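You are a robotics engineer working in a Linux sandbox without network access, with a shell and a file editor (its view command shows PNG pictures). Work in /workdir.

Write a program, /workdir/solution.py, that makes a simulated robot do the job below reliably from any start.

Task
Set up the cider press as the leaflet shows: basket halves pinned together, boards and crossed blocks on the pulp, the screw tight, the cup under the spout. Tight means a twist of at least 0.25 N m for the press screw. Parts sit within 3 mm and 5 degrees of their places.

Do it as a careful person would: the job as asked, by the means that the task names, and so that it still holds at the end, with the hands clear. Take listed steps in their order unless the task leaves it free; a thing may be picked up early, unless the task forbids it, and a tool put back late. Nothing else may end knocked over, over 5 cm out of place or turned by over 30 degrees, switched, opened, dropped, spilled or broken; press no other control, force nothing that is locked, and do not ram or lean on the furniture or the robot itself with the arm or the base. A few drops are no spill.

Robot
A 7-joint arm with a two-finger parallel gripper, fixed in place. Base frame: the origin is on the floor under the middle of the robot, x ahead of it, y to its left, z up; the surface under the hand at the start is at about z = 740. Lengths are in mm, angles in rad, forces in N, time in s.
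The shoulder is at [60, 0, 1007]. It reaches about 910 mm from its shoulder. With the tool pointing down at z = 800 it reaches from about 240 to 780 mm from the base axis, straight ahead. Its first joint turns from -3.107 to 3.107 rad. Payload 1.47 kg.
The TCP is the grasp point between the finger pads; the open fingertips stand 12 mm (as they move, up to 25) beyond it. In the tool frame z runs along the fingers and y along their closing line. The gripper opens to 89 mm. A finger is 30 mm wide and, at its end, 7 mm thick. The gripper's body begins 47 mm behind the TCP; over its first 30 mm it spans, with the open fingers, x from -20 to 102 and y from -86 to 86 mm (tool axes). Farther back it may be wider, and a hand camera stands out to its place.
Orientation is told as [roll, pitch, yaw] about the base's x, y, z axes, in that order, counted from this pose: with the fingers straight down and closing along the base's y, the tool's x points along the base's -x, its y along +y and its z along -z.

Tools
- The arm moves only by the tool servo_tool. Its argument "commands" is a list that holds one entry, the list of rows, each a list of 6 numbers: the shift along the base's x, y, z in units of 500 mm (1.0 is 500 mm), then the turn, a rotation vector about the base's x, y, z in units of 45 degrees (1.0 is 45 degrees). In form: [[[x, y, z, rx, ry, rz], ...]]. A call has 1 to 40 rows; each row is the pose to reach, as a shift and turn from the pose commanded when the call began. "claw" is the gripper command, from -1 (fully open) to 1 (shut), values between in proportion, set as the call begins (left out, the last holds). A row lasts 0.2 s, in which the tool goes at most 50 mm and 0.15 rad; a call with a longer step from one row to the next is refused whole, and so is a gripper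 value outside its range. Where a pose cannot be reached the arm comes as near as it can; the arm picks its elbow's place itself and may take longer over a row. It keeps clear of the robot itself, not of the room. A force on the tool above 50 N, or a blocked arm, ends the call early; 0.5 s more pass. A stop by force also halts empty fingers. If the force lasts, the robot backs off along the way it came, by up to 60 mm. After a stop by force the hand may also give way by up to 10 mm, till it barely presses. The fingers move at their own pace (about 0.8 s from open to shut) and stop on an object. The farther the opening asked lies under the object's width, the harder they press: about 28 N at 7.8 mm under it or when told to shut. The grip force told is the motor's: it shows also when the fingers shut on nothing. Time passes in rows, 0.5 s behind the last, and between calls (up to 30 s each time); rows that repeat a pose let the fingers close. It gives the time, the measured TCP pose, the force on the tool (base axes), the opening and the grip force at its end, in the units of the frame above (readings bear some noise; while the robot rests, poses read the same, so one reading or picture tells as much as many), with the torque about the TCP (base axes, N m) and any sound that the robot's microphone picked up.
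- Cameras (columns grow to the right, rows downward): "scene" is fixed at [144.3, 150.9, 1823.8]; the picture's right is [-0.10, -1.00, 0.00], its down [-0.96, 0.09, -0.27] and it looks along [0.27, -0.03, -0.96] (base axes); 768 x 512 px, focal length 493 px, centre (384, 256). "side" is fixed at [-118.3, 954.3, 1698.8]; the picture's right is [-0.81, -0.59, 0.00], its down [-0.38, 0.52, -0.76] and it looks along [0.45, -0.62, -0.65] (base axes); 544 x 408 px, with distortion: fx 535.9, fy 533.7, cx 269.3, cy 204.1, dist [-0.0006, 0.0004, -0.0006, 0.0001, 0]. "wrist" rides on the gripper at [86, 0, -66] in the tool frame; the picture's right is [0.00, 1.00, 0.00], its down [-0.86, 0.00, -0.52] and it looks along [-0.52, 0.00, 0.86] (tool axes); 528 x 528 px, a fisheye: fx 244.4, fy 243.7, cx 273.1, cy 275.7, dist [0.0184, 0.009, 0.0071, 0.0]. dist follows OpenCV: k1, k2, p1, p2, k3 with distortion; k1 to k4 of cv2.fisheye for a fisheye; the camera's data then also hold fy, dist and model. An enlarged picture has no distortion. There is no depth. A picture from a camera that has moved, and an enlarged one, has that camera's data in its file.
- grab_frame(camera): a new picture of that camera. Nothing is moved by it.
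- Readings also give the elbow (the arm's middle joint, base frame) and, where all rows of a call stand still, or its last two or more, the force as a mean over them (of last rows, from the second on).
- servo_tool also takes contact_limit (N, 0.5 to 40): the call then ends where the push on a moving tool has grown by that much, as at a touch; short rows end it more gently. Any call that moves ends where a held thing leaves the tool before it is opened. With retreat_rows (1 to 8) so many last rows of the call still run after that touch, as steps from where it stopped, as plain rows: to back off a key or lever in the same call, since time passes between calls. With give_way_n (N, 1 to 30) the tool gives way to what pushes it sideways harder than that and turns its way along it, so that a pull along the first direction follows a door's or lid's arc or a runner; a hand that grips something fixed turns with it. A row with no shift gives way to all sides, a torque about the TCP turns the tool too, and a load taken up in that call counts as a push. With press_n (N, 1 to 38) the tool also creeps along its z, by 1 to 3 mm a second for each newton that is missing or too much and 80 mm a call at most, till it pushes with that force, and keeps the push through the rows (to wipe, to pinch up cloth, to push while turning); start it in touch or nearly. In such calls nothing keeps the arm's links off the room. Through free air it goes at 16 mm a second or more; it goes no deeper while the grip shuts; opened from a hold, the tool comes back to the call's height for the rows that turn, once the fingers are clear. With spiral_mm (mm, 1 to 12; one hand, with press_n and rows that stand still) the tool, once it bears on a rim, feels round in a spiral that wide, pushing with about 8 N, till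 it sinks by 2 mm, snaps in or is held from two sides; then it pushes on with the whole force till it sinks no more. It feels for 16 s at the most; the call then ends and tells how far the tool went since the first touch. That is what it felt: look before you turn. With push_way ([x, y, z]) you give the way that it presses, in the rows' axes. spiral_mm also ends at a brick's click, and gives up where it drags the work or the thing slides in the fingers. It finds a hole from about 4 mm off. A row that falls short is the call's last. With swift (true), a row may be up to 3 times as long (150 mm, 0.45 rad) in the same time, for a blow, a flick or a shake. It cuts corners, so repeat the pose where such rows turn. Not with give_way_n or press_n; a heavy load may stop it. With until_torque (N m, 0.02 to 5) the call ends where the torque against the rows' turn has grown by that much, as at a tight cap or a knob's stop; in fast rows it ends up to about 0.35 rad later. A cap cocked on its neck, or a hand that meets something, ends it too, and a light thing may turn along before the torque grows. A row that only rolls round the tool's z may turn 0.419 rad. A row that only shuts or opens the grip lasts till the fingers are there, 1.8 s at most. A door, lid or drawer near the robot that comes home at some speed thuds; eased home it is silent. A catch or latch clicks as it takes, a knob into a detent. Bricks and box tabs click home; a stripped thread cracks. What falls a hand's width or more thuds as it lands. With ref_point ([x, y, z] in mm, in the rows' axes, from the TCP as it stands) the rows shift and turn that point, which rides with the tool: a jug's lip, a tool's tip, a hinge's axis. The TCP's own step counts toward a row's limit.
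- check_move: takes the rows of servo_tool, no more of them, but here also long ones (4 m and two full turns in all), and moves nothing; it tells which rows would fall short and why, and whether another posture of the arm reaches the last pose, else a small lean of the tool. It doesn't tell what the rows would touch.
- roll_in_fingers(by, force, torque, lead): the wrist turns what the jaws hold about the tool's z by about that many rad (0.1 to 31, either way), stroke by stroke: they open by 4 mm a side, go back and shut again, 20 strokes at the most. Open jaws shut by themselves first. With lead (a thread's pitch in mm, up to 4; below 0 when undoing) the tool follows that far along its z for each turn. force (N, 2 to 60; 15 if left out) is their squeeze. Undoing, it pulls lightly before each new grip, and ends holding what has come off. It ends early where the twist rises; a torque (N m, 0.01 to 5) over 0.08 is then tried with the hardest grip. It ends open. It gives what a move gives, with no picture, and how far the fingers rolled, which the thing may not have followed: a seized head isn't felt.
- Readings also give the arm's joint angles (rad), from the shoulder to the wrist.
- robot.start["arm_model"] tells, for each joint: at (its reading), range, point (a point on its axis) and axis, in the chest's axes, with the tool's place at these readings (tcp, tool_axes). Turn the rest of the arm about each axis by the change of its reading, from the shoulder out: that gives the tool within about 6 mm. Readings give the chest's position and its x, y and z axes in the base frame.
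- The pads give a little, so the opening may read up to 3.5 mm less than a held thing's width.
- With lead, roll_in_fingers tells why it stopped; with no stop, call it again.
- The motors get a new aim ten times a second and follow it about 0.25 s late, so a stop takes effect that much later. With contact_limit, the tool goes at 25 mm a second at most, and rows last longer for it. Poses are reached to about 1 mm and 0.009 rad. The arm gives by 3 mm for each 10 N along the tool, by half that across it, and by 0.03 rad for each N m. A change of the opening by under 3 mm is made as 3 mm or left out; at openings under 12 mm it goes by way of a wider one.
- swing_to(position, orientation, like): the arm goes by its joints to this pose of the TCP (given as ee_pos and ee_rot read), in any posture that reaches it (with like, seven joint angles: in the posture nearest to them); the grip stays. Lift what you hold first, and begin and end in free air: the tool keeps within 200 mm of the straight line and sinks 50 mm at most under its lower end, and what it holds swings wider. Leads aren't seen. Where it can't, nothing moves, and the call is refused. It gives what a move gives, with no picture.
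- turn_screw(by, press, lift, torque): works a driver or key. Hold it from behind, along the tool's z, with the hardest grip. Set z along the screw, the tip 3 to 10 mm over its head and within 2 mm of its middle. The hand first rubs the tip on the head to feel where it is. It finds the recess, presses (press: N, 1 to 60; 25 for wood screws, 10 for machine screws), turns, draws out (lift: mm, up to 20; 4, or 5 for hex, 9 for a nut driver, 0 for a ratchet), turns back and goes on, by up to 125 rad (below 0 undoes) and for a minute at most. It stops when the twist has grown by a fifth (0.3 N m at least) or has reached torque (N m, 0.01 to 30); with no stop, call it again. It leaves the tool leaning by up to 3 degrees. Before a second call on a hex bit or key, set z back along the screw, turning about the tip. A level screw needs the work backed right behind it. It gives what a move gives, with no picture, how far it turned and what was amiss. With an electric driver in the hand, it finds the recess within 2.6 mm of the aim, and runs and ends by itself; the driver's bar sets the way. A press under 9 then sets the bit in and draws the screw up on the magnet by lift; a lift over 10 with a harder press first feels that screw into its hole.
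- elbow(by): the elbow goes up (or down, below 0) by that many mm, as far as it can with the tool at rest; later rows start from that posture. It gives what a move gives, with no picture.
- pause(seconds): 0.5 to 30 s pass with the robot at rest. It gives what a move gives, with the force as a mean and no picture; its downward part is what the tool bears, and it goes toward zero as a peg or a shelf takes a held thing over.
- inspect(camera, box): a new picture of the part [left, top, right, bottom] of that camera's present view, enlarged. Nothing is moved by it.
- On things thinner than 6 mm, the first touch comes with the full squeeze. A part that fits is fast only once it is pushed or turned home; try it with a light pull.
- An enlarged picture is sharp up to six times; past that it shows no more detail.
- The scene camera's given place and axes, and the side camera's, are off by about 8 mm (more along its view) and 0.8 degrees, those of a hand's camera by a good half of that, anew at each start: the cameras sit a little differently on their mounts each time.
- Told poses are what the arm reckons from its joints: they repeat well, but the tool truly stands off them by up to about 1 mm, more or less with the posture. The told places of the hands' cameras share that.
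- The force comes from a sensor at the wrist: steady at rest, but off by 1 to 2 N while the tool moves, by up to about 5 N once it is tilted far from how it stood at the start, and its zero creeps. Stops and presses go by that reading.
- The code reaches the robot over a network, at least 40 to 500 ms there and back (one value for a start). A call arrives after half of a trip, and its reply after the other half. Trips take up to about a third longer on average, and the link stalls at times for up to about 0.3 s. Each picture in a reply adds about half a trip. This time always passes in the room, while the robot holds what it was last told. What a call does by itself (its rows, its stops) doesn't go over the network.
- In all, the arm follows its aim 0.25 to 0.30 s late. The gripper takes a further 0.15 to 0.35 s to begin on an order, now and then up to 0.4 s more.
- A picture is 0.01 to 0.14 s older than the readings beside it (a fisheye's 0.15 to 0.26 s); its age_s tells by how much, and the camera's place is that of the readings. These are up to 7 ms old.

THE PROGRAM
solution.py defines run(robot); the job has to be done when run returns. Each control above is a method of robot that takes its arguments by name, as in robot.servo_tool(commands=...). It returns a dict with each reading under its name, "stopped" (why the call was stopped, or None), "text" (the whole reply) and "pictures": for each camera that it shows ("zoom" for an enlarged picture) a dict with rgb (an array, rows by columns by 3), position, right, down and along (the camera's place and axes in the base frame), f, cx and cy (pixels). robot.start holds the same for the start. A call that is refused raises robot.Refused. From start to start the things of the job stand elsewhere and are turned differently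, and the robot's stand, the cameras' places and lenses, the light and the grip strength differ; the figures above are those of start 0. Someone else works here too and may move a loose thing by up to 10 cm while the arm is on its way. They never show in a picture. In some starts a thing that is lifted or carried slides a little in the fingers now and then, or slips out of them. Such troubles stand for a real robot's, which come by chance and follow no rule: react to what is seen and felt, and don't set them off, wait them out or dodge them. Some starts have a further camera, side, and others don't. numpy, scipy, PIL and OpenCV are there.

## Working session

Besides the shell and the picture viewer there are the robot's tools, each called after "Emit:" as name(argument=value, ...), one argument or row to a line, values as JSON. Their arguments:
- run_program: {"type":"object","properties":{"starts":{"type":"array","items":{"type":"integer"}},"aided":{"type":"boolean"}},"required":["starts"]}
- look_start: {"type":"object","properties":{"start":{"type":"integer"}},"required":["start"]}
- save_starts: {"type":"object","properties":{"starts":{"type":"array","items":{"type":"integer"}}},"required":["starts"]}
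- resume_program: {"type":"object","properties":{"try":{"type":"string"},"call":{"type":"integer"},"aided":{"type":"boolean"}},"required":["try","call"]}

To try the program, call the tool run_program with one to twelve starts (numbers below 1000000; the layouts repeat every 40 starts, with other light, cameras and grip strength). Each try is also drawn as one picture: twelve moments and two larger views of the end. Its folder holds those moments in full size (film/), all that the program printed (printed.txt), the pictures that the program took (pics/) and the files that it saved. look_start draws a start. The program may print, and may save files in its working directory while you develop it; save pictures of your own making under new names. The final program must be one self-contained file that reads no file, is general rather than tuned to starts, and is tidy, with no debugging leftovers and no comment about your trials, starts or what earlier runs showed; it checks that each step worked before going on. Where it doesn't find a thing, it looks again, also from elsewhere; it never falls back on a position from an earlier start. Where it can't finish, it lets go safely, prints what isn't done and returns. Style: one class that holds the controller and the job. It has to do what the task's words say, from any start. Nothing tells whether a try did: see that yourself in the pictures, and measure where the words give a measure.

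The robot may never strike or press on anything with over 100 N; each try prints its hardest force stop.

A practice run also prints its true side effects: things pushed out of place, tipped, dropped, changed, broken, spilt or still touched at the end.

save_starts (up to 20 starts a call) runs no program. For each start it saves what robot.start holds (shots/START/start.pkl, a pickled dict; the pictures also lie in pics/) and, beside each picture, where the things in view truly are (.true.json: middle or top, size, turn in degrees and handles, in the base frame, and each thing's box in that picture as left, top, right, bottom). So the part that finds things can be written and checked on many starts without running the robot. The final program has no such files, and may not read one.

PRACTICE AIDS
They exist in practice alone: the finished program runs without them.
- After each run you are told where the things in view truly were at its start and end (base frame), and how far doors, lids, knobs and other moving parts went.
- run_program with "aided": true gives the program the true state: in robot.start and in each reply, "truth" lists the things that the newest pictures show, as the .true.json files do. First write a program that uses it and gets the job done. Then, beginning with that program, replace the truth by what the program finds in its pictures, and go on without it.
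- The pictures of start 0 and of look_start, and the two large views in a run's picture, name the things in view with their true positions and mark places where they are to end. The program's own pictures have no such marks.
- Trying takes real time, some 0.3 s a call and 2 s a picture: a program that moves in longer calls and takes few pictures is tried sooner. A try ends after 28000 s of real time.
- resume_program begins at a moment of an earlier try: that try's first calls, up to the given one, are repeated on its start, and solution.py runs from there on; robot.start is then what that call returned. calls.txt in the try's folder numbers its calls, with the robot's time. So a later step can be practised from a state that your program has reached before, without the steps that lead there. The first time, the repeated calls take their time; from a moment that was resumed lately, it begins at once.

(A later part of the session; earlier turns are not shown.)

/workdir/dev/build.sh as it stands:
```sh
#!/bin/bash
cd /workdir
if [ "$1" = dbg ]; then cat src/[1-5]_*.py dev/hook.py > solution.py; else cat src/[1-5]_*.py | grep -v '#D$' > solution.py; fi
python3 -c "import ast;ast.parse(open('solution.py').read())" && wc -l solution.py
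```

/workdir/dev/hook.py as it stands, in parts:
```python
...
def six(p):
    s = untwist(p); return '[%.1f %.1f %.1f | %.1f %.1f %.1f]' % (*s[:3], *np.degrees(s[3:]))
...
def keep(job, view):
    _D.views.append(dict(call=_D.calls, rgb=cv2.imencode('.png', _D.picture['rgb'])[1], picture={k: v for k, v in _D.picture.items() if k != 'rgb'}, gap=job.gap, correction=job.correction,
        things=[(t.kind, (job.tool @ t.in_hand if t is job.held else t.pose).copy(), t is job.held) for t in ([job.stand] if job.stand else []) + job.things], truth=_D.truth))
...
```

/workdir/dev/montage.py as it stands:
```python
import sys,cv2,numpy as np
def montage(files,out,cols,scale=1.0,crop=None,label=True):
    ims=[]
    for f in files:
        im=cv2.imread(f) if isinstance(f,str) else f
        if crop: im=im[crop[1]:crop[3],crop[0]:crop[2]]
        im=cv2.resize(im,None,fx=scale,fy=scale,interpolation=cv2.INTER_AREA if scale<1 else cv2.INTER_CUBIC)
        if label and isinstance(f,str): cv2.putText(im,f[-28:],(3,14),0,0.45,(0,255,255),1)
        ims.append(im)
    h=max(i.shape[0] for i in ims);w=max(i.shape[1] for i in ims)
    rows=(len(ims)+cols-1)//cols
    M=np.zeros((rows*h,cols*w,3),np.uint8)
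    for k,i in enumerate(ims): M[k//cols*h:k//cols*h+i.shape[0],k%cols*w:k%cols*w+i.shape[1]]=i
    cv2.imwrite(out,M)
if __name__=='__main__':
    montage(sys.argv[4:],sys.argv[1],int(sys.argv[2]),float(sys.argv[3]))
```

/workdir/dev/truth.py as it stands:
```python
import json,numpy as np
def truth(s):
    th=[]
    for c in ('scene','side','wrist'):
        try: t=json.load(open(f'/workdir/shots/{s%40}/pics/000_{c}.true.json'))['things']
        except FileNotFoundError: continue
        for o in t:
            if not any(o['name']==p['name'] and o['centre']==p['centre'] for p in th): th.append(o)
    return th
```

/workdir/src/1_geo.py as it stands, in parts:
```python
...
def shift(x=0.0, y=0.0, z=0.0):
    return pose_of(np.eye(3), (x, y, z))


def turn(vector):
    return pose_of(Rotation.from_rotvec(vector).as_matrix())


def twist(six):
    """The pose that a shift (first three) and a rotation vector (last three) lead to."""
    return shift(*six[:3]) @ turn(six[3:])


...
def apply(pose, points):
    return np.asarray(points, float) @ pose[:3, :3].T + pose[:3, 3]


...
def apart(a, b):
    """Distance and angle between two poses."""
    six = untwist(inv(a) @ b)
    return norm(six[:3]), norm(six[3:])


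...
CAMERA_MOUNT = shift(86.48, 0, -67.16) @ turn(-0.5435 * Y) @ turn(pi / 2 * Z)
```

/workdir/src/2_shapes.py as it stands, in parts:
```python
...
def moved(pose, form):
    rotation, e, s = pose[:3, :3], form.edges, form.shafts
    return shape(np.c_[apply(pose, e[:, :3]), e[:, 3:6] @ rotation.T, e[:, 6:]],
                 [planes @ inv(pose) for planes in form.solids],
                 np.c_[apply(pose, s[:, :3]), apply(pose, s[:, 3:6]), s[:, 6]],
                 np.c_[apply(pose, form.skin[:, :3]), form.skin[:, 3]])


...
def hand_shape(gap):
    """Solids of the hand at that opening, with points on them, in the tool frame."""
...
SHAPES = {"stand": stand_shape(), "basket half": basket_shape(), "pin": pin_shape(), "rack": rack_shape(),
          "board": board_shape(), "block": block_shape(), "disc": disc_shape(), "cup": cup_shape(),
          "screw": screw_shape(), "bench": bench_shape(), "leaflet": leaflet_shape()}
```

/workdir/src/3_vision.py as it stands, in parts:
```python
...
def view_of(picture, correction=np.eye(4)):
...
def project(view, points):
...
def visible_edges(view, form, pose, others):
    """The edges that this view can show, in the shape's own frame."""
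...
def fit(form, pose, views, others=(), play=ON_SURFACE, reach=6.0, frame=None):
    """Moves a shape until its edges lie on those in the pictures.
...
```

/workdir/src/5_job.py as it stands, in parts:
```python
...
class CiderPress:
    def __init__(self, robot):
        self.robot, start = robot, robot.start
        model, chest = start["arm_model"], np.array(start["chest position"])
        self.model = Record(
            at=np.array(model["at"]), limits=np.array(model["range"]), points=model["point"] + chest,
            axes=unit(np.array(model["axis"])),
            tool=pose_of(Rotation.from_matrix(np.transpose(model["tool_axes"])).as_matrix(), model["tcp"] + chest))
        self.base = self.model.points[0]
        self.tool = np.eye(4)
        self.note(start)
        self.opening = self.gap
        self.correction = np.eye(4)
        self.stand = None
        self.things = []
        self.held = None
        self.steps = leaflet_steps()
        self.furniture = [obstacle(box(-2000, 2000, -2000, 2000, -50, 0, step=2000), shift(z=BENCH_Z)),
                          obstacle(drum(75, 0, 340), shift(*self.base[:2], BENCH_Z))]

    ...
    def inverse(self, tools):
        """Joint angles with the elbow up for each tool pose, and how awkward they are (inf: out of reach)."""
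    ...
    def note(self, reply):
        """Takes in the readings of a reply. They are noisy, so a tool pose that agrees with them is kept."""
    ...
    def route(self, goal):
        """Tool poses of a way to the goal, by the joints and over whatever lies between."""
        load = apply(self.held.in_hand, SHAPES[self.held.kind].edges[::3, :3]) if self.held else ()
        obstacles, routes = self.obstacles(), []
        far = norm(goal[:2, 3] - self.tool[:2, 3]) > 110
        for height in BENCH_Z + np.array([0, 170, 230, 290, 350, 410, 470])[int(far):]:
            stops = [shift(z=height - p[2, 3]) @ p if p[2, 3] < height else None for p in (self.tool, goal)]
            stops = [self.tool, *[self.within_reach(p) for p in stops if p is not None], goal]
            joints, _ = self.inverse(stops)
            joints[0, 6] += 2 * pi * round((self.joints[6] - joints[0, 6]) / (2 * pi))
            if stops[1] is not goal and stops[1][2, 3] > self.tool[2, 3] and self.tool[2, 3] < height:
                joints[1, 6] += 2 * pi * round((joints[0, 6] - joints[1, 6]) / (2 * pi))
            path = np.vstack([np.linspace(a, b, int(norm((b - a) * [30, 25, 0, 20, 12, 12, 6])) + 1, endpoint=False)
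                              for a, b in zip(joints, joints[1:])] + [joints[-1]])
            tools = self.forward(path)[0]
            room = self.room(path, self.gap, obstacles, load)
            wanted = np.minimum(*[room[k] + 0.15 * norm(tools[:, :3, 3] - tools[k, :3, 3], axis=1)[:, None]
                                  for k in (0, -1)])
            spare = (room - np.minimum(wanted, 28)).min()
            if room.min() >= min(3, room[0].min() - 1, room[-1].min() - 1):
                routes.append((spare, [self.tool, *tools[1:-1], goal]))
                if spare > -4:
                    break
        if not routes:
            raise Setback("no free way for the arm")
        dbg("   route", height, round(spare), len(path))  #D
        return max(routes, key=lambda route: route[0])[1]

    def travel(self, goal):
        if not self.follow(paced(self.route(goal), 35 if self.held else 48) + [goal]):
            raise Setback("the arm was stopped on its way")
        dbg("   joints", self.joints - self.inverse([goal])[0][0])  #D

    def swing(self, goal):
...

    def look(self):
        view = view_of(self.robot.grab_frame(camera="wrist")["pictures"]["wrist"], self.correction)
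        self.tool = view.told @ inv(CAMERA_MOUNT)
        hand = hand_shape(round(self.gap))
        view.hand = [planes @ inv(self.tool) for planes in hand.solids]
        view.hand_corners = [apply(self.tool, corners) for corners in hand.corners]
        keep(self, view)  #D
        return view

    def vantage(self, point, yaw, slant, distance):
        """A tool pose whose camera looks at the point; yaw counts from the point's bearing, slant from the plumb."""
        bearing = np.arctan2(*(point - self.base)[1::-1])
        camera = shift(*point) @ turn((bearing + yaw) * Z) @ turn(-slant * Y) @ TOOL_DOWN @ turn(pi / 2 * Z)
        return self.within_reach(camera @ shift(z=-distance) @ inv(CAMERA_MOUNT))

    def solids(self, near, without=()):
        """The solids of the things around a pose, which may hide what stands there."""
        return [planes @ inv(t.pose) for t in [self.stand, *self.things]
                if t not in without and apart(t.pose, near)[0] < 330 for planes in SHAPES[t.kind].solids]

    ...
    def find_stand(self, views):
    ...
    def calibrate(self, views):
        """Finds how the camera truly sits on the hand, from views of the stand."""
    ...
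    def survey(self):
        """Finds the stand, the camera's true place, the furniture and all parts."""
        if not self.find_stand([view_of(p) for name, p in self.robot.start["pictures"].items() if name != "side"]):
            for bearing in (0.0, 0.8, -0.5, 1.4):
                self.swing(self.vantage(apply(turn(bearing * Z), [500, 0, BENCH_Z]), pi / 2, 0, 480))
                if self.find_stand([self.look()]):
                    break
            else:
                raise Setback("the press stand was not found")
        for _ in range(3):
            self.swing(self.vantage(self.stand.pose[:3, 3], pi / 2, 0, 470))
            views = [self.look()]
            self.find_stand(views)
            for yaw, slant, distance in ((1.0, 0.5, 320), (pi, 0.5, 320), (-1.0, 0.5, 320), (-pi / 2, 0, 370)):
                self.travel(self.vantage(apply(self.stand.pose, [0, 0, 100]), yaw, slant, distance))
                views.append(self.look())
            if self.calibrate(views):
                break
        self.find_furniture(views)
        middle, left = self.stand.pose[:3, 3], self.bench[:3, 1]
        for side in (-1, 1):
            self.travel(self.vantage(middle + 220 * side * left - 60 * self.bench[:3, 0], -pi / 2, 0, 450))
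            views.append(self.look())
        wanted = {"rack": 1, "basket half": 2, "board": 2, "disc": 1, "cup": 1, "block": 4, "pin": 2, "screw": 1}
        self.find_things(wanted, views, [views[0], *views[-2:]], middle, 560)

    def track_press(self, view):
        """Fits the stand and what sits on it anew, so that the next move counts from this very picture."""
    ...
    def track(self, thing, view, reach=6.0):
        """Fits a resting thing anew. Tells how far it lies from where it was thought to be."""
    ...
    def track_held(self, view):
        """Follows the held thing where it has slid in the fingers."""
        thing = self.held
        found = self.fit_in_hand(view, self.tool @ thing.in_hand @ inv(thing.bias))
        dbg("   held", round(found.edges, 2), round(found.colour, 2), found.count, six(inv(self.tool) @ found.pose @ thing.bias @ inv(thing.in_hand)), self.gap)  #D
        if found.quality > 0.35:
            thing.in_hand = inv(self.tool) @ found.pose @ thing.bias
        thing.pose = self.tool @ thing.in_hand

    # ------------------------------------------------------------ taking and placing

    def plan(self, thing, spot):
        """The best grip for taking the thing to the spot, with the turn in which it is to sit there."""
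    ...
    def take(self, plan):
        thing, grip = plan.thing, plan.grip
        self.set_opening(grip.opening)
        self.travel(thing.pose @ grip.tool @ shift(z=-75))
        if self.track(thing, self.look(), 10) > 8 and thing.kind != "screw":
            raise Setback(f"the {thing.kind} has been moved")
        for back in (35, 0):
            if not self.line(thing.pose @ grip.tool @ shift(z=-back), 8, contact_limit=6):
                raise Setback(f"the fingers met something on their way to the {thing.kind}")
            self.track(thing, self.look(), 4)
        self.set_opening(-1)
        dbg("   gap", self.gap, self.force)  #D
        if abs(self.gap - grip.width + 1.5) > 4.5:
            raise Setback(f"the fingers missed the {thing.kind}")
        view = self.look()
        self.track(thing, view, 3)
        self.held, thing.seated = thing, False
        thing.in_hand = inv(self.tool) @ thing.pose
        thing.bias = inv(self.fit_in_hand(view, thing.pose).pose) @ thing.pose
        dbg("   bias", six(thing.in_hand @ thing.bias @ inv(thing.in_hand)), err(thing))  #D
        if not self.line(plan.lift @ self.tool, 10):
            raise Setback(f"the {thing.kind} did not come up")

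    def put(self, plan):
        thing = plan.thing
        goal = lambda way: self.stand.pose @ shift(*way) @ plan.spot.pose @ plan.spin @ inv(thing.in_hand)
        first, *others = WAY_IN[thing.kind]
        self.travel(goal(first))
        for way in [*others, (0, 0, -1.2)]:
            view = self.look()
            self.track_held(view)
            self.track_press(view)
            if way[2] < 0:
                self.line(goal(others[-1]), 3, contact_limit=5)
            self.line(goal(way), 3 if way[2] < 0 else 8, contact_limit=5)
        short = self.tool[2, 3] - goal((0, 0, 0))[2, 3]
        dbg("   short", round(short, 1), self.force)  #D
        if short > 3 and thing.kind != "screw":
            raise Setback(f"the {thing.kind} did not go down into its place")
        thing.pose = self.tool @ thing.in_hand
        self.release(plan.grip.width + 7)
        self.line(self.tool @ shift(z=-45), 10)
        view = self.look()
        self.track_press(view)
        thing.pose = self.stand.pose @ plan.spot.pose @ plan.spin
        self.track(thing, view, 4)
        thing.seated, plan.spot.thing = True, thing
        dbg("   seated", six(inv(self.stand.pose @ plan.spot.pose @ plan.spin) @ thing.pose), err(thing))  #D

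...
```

```bash
cd /workdir && cat runs/007_start0/dbg.txt | cut -c1-260
```

```text
  0 stand 0.93
  1    route 740.0 12 2
  2    joints [-0.25  0.    0.24 -0.    0.01  0.   -0.01]
  3 stand 0.72
  3    route 740.0 12 20
  4    joints [ 0.03  0.   -0.03 -0.   -0.01  0.    0.01]
  5    route 910.0 12 17
  6    joints [ 0.05  0.01 -0.05 -0.01  0.    0.   -0.  ]
  7    route 910.0 12 18
  8    joints [ 0.07 -0.   -0.06 -0.   -0.02  0.    0.02]
  9    route 740.0 12 20
 10    joints [ 0.38 -0.   -0.36  0.01 -0.02 -0.01  0.01]
 11 calibration [ 1.64 -1.83 -4.96] [-5.85 10.06 -6.86] [0.46 0.5  0.63 0.59 0.51] [0.73 0.62 0.82 0.87 0.62]
 12    route 740.0 12 2
 13    joints [-0.19 -0.    0.18  0.    0.01 -0.01 -0.01]
 14 stand 0.68
 14    route 740.0 12 20
 15    joints [ 0.12  0.   -0.1  -0.01 -0.03  0.01  0.03]
 16    route 910.0 12 17
 17    joints [ 0.14  0.01 -0.14 -0.01  0.    0.01  0.  ]
 18    route 910.0 12 18
 19    joints [ 0.22 -0.   -0.19 -0.   -0.05  0.    0.05]
 20    route 740.0 12 20
 21    joints [ 0.54 -0.02 -0.51  0.   -0.04 -0.02  0.03]
 22 calibration [ 2.14  0.34 -6.2 ] [-0.87  8.75 -6.87] [0.46 0.47 0.68 0.61 0.52] [0.66 0.66 0.8  0.91 0.63]
 23    route 740.0 12 2
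 24    joints [-0.08  0.    0.08 -0.    0.    0.   -0.  ]
 25 stand 0.73
 25    route 740.0 12 20
 26    joints [ 0.28 -0.01 -0.24 -0.   -0.07  0.01  0.07]
 27    route 910.0 12 17
 28    joints [ 0.3   0.01 -0.3  -0.01  0.01  0.01 -0.  ]
 29    route 910.0 12 18
 30    joints [ 0.41 -0.02 -0.36  0.   -0.11  0.    0.1 ]
 31    route 740.0 12 20
 32    joints [ 0.74 -0.03 -0.7   0.01 -0.06 -0.03  0.05]
 33 calibration [ 2.1   0.61 -6.5 ] [-0.81  8.28 -4.05] [0.47 0.44 0.66 0.61 0.5 ] [0.72 0.67 0.8  0.92 0.66]
 33 bench 0.35 [ 225.62 -358.06  745.72   -0.      0.01    0.01] leaflet 0.32 [672.32 247.21  -0.72   0.    -0.01   0.  ]
 33    route 910.0 5 21
 34    joints [ 1.05 -0.18 -0.86  0.03 -0.26 -0.12  0.26]
 35    route 910.0 4 38
 36    joints [ 0.4   0.01 -0.43 -0.01  0.04  0.02 -0.03]
 37 found rack [0.62 0.62 0.57 0.55 0.53 0.53 0.47 0.41 0.35 0.33 0.32 0.32] ['@(301 -129 761)']
 37 found basket half [0.82 0.82 0.81 0.79 0.79 0.54 0.43 0.39 0.38 0.38 0.37 0.36] ['E(-2.5 -1.3 0.7)', 'E(0.8 0.9 0.8)']
 37 found board [0.82 0.82 0.79 0.79 0.48 0.47 0.44 0.44 0.44 0.36 0.35 0.32] ['E(-2.6 -2.1 0.6)', 'E(0.2 -0.5 0.7)']
 37 found disc [0.86 0.86 0.12 0.11 0.09 0.06 0.04 0.03 0.03 0.02] ['E(-0.7 -1.2 0.5)']
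 37 found cup [0.73 0.73 0.68 0.32 0.31 0.27 0.25 0.22 0.21 0.19 0.19 0.18] ['E(-2.5 -1.4 0.1)']
 37 found block [0.93 0.93 0.93 0.92 0.92 0.92 0.86 0.86 0.8  0.79 0.79 0.69] ['E(-2.0 -1.7 -0.8)', 'E(-2.4 -2.0 -0.1)', 'E(-2.5 -3.1 0.8)', 'E(-0.8 -2.7 0.5)']
 37 found pin [0.72 0.71] ['E(-0.8 -1.5 0.9)', 'E(-0.8 -2.6 -0.0)']
 37 found screw [0.66 0.66 0.65 0.65 0.64 0.62 0.42 0.42 0.4  0.34 0.33 0.33] ['E(0.3 -0.6 2.0)']
 37 Traceback (most recent call last):
  File "solution.py", line 1141, in debug_run
    try: job.run()
         ~~~~~~~^^
  File "solution.py", line 1101, in run
    self.install(kind, spots)
    ~~~~~~~~~~~~^^^^^^^^^^^^^
  File "solution.py", line 1088, in install
    plans = [self.plan(thing, spot) for thing in self.things if thing.kind == kind and not thing.seated
             ~~~~~~~~~^^^^^^^^^^^^^
  File "solution.py", line 1010, in plan
    around_thing, around_spot = self.obstacles(), self.obstacles(thing)
                                                  ~~~~~~~~~~~~~~^^^^^^^
  File "solution.py", line 721, in obstacles
    return self.furniture + [obstacle(SHAPES[t.kind], t.pose) for t in things if t not in (without, self.held)]
                                                                                 ^^^^^^^^^^^^^^^^^^^^^^^^^^^^^
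ValueError: The truth value of an array with more than one element is ambiguous. Use a.any() or a.all()

 37 END time 81.9 real 85 cpu 35
```

```bash
cd /workdir && cat > dev/lib.py <<'E'
import sys,pickle,time,glob; sys.path.insert(0,'/workdir/dev')
for _f in sorted(glob.glob('/workdir/src/[1-5]_*.py'))+['/workdir/dev/hook.py']: exec(compile(open(_f).read(),_f,'exec'))
from truth import truth
from montage import montage
def dbg(*a):
    if VERBOSE: print(*[round(float(x), 2) if isinstance(x, (float, np.floating)) else x for x in a])
VERBOSE=True
NAMES=_NAMES
def true_pose(o):
    k=NAMES.get(o['name']); c=o['centre']; y=radians(o['yaw'])
    off={'stand':(-90,30,84.5),'basket half':(90,38.5,55),'board':(90,31,13),'block':(0,0,10),'disc':(0,0,9),'pin':(0,0,2),'cup':(0,0,26),'rack':(0,0,20),'screw':(0,0,61.5)}[k]
    return k,shift(*c)@turn((y+radians(off[0]))*Z)@shift(-off[1],0,-off[2])
def add_hand(v,gap):
    tool=v.told@inv(CAMERA_MOUNT); h=hand_shape(round(gap)); v.hand=moved(tool,h).solids; v.hand_corners=[apply(tool,c) for c in h.corners]
    return v
def rundir(n): return glob.glob(f'/workdir/runs/{int(n):03d}_*')[0]
def load(n): return pickle.load(open(rundir(n)+'/views.pkl','rb'))
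def mkview(d,corr=None):
    v=add_hand(view_of({**d['picture'],'rgb':cv2.imdecode(d['rgb'],1)},d['correction'] if corr is None else corr),d['gap']); v.call=d['call']; v.things=d['things']; return v
def draw(v,items,scale=1,rgb=None):
    im=np.clip(v.image**2-10,0,255).astype(np.uint8)[:,:,::-1]; im=cv2.resize(im,None,fx=scale,fy=scale,interpolation=cv2.INTER_CUBIC).copy()
    for form,pose,col,*oth in items:
        e=visible_edges(v,form,pose,oth[0] if oth else [])
        for p in (project(v,apply(pose,e[:,:3]))+.5)*scale-.5: cv2.circle(im,(int(p[0]*16),int(p[1]*16)),8,col,-1,cv2.LINE_AA,4)
    if hasattr(v,'call'): cv2.putText(im,str(v.call),(3,16),0,0.6,(0,255,255),1)
    return im
E
cat > dev/show.py <<'E'
# usage: show.py run scale overlay(0/1) calls...
import sys; sys.path.insert(0,'/workdir/dev'); from lib import *
D=load(sys.argv[1]); sc=float(sys.argv[2]); ims=[]
for c in map(int,sys.argv[4:]):
    v=mkview(min(D,key=lambda d:abs(d['call']-c)))
    its=[(SHAPES[k],p,(0,0,255) if h else (0,255,0),[s@inv(q) for kk,q,_ in v.things if q is not p for s in SHAPES[kk].solids]) for k,p,h in v.things] if sys.argv[3]=='1' else []
    ims.append(draw(v,its,sc))
montage(ims,'/tmp/m1.png',min(len(ims),max(1,int(1600/528/sc))))
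E
cat > /tmp/a.py <<'E'
import sys; sys.path.insert(0,'dev'); from lib import *
D=load(7); fix=twist(np.array([3.27,.25,-6.47,.0007,.0034,.0031]))
P=[t for t in D[-1]['things'] if t[0]=='stand'][0][1]; print(six(P))
V=[mkview(d,D[-1]['correction']) for d in D[10:15]]
print([d['picture'].get('age_s') for d in D[10:15]])
ims=[]
for v in V:
    f=fit(SHAPES['stand'],P,[v],reach=3,play=np.array([30,30,30,.1,.1,.5])); print(six(inv(P)@f.pose),f.edges)
    c=project(v,apply(P,[30,0,50])).astype(int)*3
    ims.append(draw(v,[(SHAPES['stand'],P,(0,255,0))],3)[max(0,c[1]-400):c[1]+400,max(0,c[0]-400):c[0]+400])
montage(ims[:1]+ims[2:3],'/tmp/m1.png',2)
for v in [mkview(d,fix) for d in D[10:15]]:
    f=fit(SHAPES['stand'],P,[v],reach=3); print(six(inv(P)@f.pose),f.edges)
E
python3 /tmp/a.py
```

```text
[469.3 104.7 740.1 | 0.3 0.0 180.0]
[0.221, 0.218, 0.243, 0.222, 0.221]
[0.2 -0.1 0.7 | -0.0 -0.2 -0.1] 0.8208320032192182
[0.0 0.0 -0.7 | 0.3 -0.1 -0.0] 0.8293182788400733
[-0.3 -0.2 0.5 | -0.1 0.1 -0.2] 0.8756653087611743
[-0.2 0.2 -0.3 | 0.1 0.1 -0.1] 0.9243776895166412
[-0.1 -0.1 0.4 | -0.1 0.1 -0.1] 0.8227099082722139
[-1.1 0.7 0.2 | -0.0 0.1 -0.5] 0.8174422258494346
[-0.3 0.8 -0.2 | 0.1 0.0 -0.4] 0.8248928842090426
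[-0.9 -0.8 0.0 | -0.1 0.1 -0.8] 0.8784450983024251
[0.8 -0.1 -0.3 | 0.0 0.0 -0.6] 0.9129727671605459
[1.1 -0.8 0.2 | -0.1 -0.1 -0.5] 0.840403541007158
```

View /tmp/m1.png

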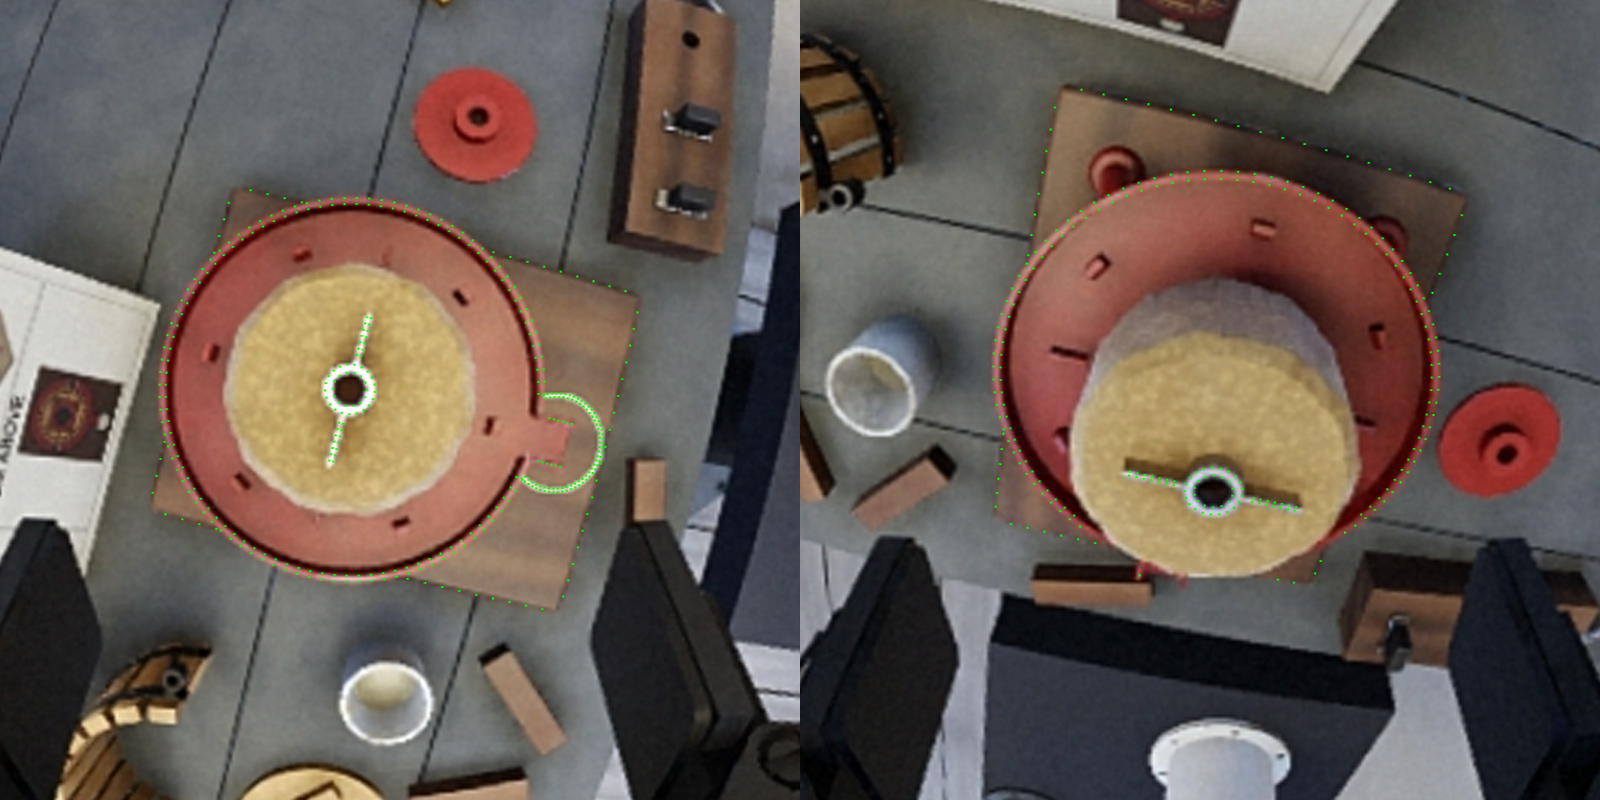

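```bash
cd /workdir && grep -n "snap" runs/005_start0/solution.py runs/004_start0/solution.py | tail -12 | cut -c1-220; python3 - <<'E'
import pickle
for r in ('004','005'):
    L=pickle.load(open(f'runs/{r}_start0/log.pkl','rb'))
    seen=set()
    for l in L:
        p=l[4]; k=(l[1],round(p['f'],1),round(p['cx'],1),round(p['cy'],1),p['rgb'].shape)
        if k not in seen: seen.add(k); print(r,l[0],k,p.get('fy'),p.get('age_s'))
E
```

```text
runs/005_start0/solution.py:25:    def snap(s,tag,boxes=(),cam='wrist'):
runs/005_start0/solution.py:77:            if b.goto(p,R): b.snap(tag,boxes)
runs/004_start0/solution.py:25:    def snap(s,tag,boxes=(),cam='wrist'):
runs/004_start0/solution.py:45:        b.snap('stand',[[273-120,276-150,273+120,276+90]])
004 stand ('full', 244.4, 273.1, 275.7, (528, 528, 3)) 243.7 0.217
004 stand ('zoom', 432.5, 264.1, 338.0, (528, 528, 3)) None 0.218
005 stand ('full', 244.4, 273.1, 275.7, (528, 528, 3)) 243.7 0.218
005 stand ('zoom', 392.7, 264.1, 311.3, (528, 528, 3)) None 0.218
005 stand ('zoom', 1017.8, 264.3, 171.9, (528, 528, 3)) None 0.242
005 stand2 ('zoom', 509.6, 264.1, 262.9, (528, 528, 3)) None 0.227
005 board ('zoom', 653.7, 264.1, 262.8, (528, 528, 3)) None 0.237
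005 cup ('zoom', 1031.0, 264.3, 262.5, (528, 528, 3)) None 0.232
005 block ('zoom', 871.2, 264.3, 262.7, (528, 528, 3)) None 0.234
005 pins ('zoom', 749.9, 264.2, 262.9, (528, 528, 3)) None 0.216
```

```bash
cd /workdir && sed -n 71,100p runs/005_start0/solution.py | cut -c1-220; python3 - <<'E'
import numpy as np
f,cx,cy=244.4,273.1,275.7; k=[0.0184,0.009,0.0071,0]
def und(u,v):
    d=np.array([(u-cx)/f,(v-cy)/243.7]); r=np.linalg.norm(d); t=r
    for _ in range(20): t=r/(1+k[0]*t*t+k[1]*t**4+k[2]*t**6)
    return d/r*np.tan(t)
b=[153,126,393,366]
P=np.array([und(u,v) for u in (b[0],b[2]) for v in (b[1],b[3])]); print(P, (np.array([0,528])-264.1)/432.5,(np.array([0,528])-338)/432.5)
E
```

```text
def run(robot):
    b=K(robot)
    def sq(h,dx=0,dy=0): return [273+dx-h,276+dy-h,273+dx+h,276+dy+h]
    def shoot(tag,c,dist,views,boxes):
        for yaw,tilt in views:
            p,R=b.view(c,yaw,dist,tilt)
            if b.goto(p,R): b.snap(tag,boxes)
    shoot('stand',[470,106,860],260,((0.5,0.54),(1.8,0.1),(3.3,0.54),(4.8,0.54),(3.3,0.0)),[sq(130,0,-20),sq(60,0,20)])
    shoot('stand2',[370,106,810],230,((1.9,0.8),(4.6,0.8)),[sq(110)])
    shoot('basket',[560,370,810],250,((0.8,0.7),(0.8,0.0),(2.2,0.6),(5.2,0.6)),[sq(110),])
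    shoot('board',[441,405,755],190,((0.9,0.6),(2.4,0.05),(5.5,0.6)),[sq(90)])
    shoot('cup',[403,288,770],190,((0.9,0.6),(2.4,0.05),(5.5,0.6)),[sq(60)])
    shoot('block',[321,364,755],190,((1.2,0.6),(2.4,0.05),(5.5,0.6)),[sq(70)])
    shoot('disc',[436,-90,750],190,((0.1,0.6),(4.7,0.05),(4.0,0.6)),[sq(70)])
    shoot('pins',[298,-90,790],170,((0.1,0.6),(4.7,0.05),(4.0,0.6),(3.1,0.8)),[sq(80)])
    shoot('screw',[300,-255,755],230,((4.7,0.3),(4.2,0.6),(5.2,0.6)),[sq(80)])
    b.save()
[[-0.61110728 -0.76390952]
 [-0.55838881  0.42104365]
 [ 0.60989771 -0.76366923]
 [ 0.55729751  0.42092172]] [-0.61063584  0.61017341] [-0.78150289  0.43930636]
```

```bash
cd /workdir && python3 - <<'E'
s=open('src/5_job.py').read()
s=s.replace("for t in things if t not in (without, self.held)]","for t in things\n                                 if t is not without and t is not self.held]")
s=s.replace("if t not in without and apart(t.pose, near)[0] < 330","if id(t) not in map(id, without) and apart(t.pose, near)[0] < 330")
s=s.replace('''    def look(self):
        view = view_of(self.robot.grab_frame(camera="wrist")["pictures"]["wrist"], self.correction)
''','''    def look(self, thing=None):
        """A view from the hand camera, enlarged around a thing where one is given."""
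        picture = None
        if thing:
            self.lens.pose = self.tool @ CAMERA_MOUNT @ self.correction
            pixels = project(self.lens, apply(thing.pose, SHAPES[thing.kind].edges[:, :3]))
            low, high = np.clip([pixels.min(axis=0) - 14, pixels.max(axis=0) + 14], 105, 435)
            if (high - low).min() > 25:
                picture = self.robot.inspect(camera="wrist", box=[int(v) for v in (*low, *high)])["pictures"]["zoom"]
        view = view_of(picture or self.robot.grab_frame(camera="wrist")["pictures"]["wrist"], self.correction)
''')
s=s.replace('''        self.correction = np.eye(4)
''','''        self.lens = view_of(start["pictures"]["wrist"])
        self.correction = np.eye(4)
''')
s=s.replace('''            views = [self.look()]
            self.find_stand(views)
            for yaw, slant, distance in ((1.0, 0.5, 320), (pi, 0.5, 320), (-1.0, 0.5, 320), (-pi / 2, 0, 370)):
                self.travel(self.vantage(apply(self.stand.pose, [0, 0, 100]), yaw, slant, distance))
                views.append(self.look())
            if self.calibrate(views):
                break
''','''            views = [self.look()]
            self.find_stand(views)
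            close = [self.look(self.stand)]
            for yaw, slant, distance in ((1.0, 0.6, 300), (pi, 0.6, 300), (-1.0, 0.6, 300), (-pi / 2, 0, 330)):
                self.travel(self.vantage(apply(self.stand.pose, [0, 0, 100]), yaw, slant, distance))
                close.append(self.look(self.stand))
            if self.calibrate(close):
                break
        views[0].pose = views[0].told @ self.correction
''')
s=s.replace('''        dbg("   joints", self.joints - self.inverse([goal])[0][0])  #D
''','''        if abs(self.joints[2]) > 0.3:
            dbg("   joints", self.joints - self.inverse([goal])[0][0])  #D
            self.note(self.robot.elbow(by=200))
            dbg("   joints", self.joints - self.inverse([goal])[0][0], six(inv(goal) @ self.tool))  #D
''')
s=s.replace("self.track(thing, self.look(), 4)","self.track(thing, self.look(thing), 4)")
s=s.replace('''        view = self.look()
        self.track(thing, view, 3)''','''        view = self.look(thing)
        self.track(thing, view, 3)''')
s=s.replace('''            view = self.look()
            self.track_held(view)
            self.track_press(view)
''','''            thing.pose = self.tool @ thing.in_hand
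            self.track_held(self.look(thing))
            self.track_press(self.look())
''')
s=s.replace('''        view = self.look()
        self.track_press(view)
        thing.pose = self.stand.pose @ plan.spot.pose @ plan.spin
        self.track(thing, view, 4)
''','''        thing.pose = self.stand.pose @ plan.spot.pose @ plan.spin
        self.track_press(self.look())
        self.track(thing, self.look(thing), 4)
''')
s=s.replace('''        dbg("   route", height, round(spare), len(path))  #D''','''        if spare < -4: dbg("   route", height, round(spare), len(path))  #D''')
open('src/5_job.py','w').write(s)
E
dev/build.sh dbg
```

```text
1159 solution.py
```

Emit:
run_program(
  starts=[0],
  aided=true,
)

```text
start 0: the program ran to its end; ended at 99 s after 38 calls; force stops 0; side effects: press half1 is still touched; picture: runs/008_start0/film.png
truly, at the start (base frame, mm): press stand middle [441.0, 106.0, 824.0], turned -90.0 degrees; basket half middle [553.0, 370.0, 795.0], turned -90.0 degrees; pressing board middle [441.0, 405.0, 753.0], turned -133.0 degrees; basket half middle [679.0, -233.0, 795.0], turned -64.0 degrees; pressing board middle [516.0, -227.0, 753.0], turned 152.0 degrees; pressing block middle [259.0, 143.0, 750.0], turned -165.0 degrees; pressing block middle [305.0, 283.0, 750.0], turned -133.0 degrees; pressing block middle [321.0, 364.0, 750.0], turned -67.0 degrees; pressing block middle [274.0, 458.0, 750.0], turned -12.0 degrees; thrust disc middle [436.0, -90.0, 749.0], turned -27.0 degrees; locking pin middle [296.0, -62.0, 782.0], turned -86.0 degrees; locking pin middle [300.0, -117.0, 782.0], turned -86.0 degrees; juice cup middle [403.0, 288.0, 766.0], turned -169.0 degrees; press screw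 middle [315.0, -277.0, 758.0], turned 84.0 degrees; pin rack middle [301.0, -127.0, 760.0], turned -86.0 degrees
truly, at the end (base frame, mm): press stand middle [441.0, 106.0, 824.0], turned -90.0 degrees; basket half middle [553.0, 370.0, 795.0], turned -90.0 degrees; pressing board middle [441.0, 405.0, 753.0], turned -133.0 degrees; basket half middle [509.0, 105.0, 879.0], turned -90.0 degrees; pressing board middle [516.0, -227.0, 753.0], turned 152.0 degrees; pressing block middle [259.0, 143.0, 750.0], turned -165.0 degrees; pressing block middle [305.0, 283.0, 750.0], turned -133.0 degrees; pressing block middle [321.0, 364.0, 750.0], turned -67.0 degrees; pressing block middle [274.0, 458.0, 750.0], turned -12.0 degrees; thrust disc middle [436.0, -90.0, 749.0], turned -27.0 degrees; locking pin middle [296.0, -62.0, 782.0], turned -86.0 degrees; locking pin middle [300.0, -117.0, 782.0], turned -86.0 degrees; juice cup middle [403.0, 288.0, 766.0], turned -169.0 degrees; press screw middle [315.0, -277.0, 758.0], turned 84.0 degrees; leaflet middle [715.0, 287.0, 873.0], turned -93.0 degrees; pin rack middle [301.0, -127.0, 760.0], turned -86.0 degrees
EXC Setback('the basket half did not go down into its place')
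```

```bash
cd /workdir && cat runs/008_start0/dbg.txt | cut -c1-200 | head -120
```

```text
  0 stand 0.93
  3 stand 0.72
 11    joints [ 0.49 -0.01 -0.46  0.01 -0.03 -0.02  0.02]
 12    joints [ 0.49 -0.01 -0.46  0.01 -0.03 -0.02  0.02] [0.5 0.0 0.5 | -0.1 -0.3 -0.3]
 13 calibration [ 2.97 -0.76 -5.87] [-1.61  4.72 -1.12] [0.95 0.91 0.92 0.87 0.97] [0.44 0.46 0.36 0.65 0.41]
 13 bench 0.37 [ 220.99 -363.27  737.49    0.      0.      0.  ] leaflet 0.95 [389.76 442.07   0.89  -0.    -0.    -0.05]
 14    joints [ 0.81 -0.09 -0.68  0.02 -0.17 -0.09  0.17]
 15    joints [ 0.51 -0.03 -0.44  0.01 -0.09 -0.05  0.09] [0.0 0.2 0.1 | -0.1 0.5 0.0]
 18 found rack [0.67 0.67 0.65 0.61 0.52 0.42 0.38 0.38 0.37 0.35 0.34 0.34] ['@(300 -129 760)']
 18 found basket half [0.85 0.85 0.75 0.75 0.74 0.57 0.41 0.4  0.39 0.39 0.39 0.37] ['E(0.0 0.8 -0.2)', 'E(-1.4 -0.6 -0.7)']
 18 found board [0.82 0.82 0.8  0.8  0.51 0.5  0.5  0.47 0.46 0.44 0.43 0.42] ['E(-0.0 -0.6 -0.3)', 'E(-1.9 -0.8 -0.9)']
 18 found disc [0.68 0.68 0.14 0.09 0.07 0.06 0.05 0.02] ['E(-1.9 -1.4 0.2)']
 18 found cup [0.75 0.74 0.6  0.26 0.23 0.23 0.21 0.21 0.21 0.21 0.2  0.19] ['E(-2.1 -0.8 -0.5)']
 18 found block [0.92 0.92 0.92 0.91 0.91 0.9  0.78 0.78 0.74 0.74 0.73 0.7 ] ['E(-1.2 -1.5 -0.1)', 'E(-1.3 -1.0 -1.0)', 'E(-1.3 -1.1 -0.1)', 'E(-2.5 -1.7 0.1)']
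 18 found pin [0.72 0.64] ['E(-1.5 -1.6 -0.6)', 'E(-2.3 -0.4 0.2)']
 18 found screw [0.75 0.67 0.67 0.66 0.65 0.62 0.38 0.36 0.36 0.35 0.35 0.34] ['E(-2.6 1.7 3.5)']
 18 plan basket half [2.85 1.91 2.74 1.91]
 18    grip [66.7 -0.0 108.9 | 0.0 -0.0 90.0] 23
 20    joints [ 0.26  0.07 -0.55 -0.03  0.42  0.05 -0.17]
 21    joints [ 0.18  0.03 -0.36 -0.02  0.28  0.03 -0.12] [0.0 -0.0 0.0 | 0.0 0.0 0.0]
 22    track basket half 0.76 0.71 420 [-0.4 -1.1 -0.2 | 0.0 0.0 -0.2]
 24    track basket half 0.76 0.66 388 [-0.3 0.1 -0.1 | 0.1 -0.0 -0.0]
 26    track basket half 0.75 0.7 349 [-0.1 -0.1 0.0 | 0.0 0.0 0.1]
 27    gap 13.2 [0.3 0.6 0.5]
 28    track basket half 0.73 0.71 348 [-0.6 0.1 -0.1 | 0.0 0.0 -0.2]
 28    bias [-0.0 -0.0 -0.1 | 0.0 0.1 -0.0] E(-0.6 -1.0 -0.6)
 30    joints [ 0.31  0.   -0.32  0.    0.01 -0.   -0.01]
 31    joints [ 0.31  0.   -0.32  0.    0.01 -0.   -0.01] [0.0 -0.0 0.0 | 0.0 -0.0 -0.0]
 32    held 0.77 0.81 347 [0.1 -0.0 -0.3 | -0.1 -0.2 -0.0] 13.2
 33    press 0.55 195 [-0.8 0.7 0.1 | -0.0 0.0 -0.0]
 35    held 0.72 0.85 345 [0.1 -0.0 0.1 | 0.1 0.1 0.1] 13.2
 36    press 0.67 230 [0.2 -0.3 -0.3 | -0.1 -0.1 0.3]
 38    stop stopped in row 11: the force on the tool changed by as much as was asked; the commanded pose now lies on the row's line, as far along as the tool got [-0.02 -0.19 -5.7   0.   -0.   -0.  ] 
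 38    short 4.5 [-0.5 -0.2  0.6]
 38 Traceback (most recent call last):
  File "solution.py", line 1155, in debug_run
    try: job.run()
         ~~~~~~~^^
  File "solution.py", line 1115, in run
    self.install(kind, spots)
    ~~~~~~~~~~~~^^^^^^^^^^^^^
  File "solution.py", line 1110, in install
    self.put(plan)
    ~~~~~~~~^^^^^^
  File "solution.py", line 1086, in put
    raise Setback(f"the {thing.kind} did not go down into its place")
<run_path>.Setback: the basket half did not go down into its place

 38 END time 98.4 real 76 cpu 29
```

```bash
cd /workdir && ls runs/008_start0/film; grep -A3 "^38" runs/008_start0/calls.txt; python3 dev/show.py 8 1.5 1 35 36
```

```text
00_0s.png
01_6s.png
02_15s.png
03_20s.png
04_28s.png
05_33s.png
06_61s.png
07_69s.png
08_77s.png
09_86s.png
10_94s.png
11_99s.png
38 98.4 s servo_tool
```

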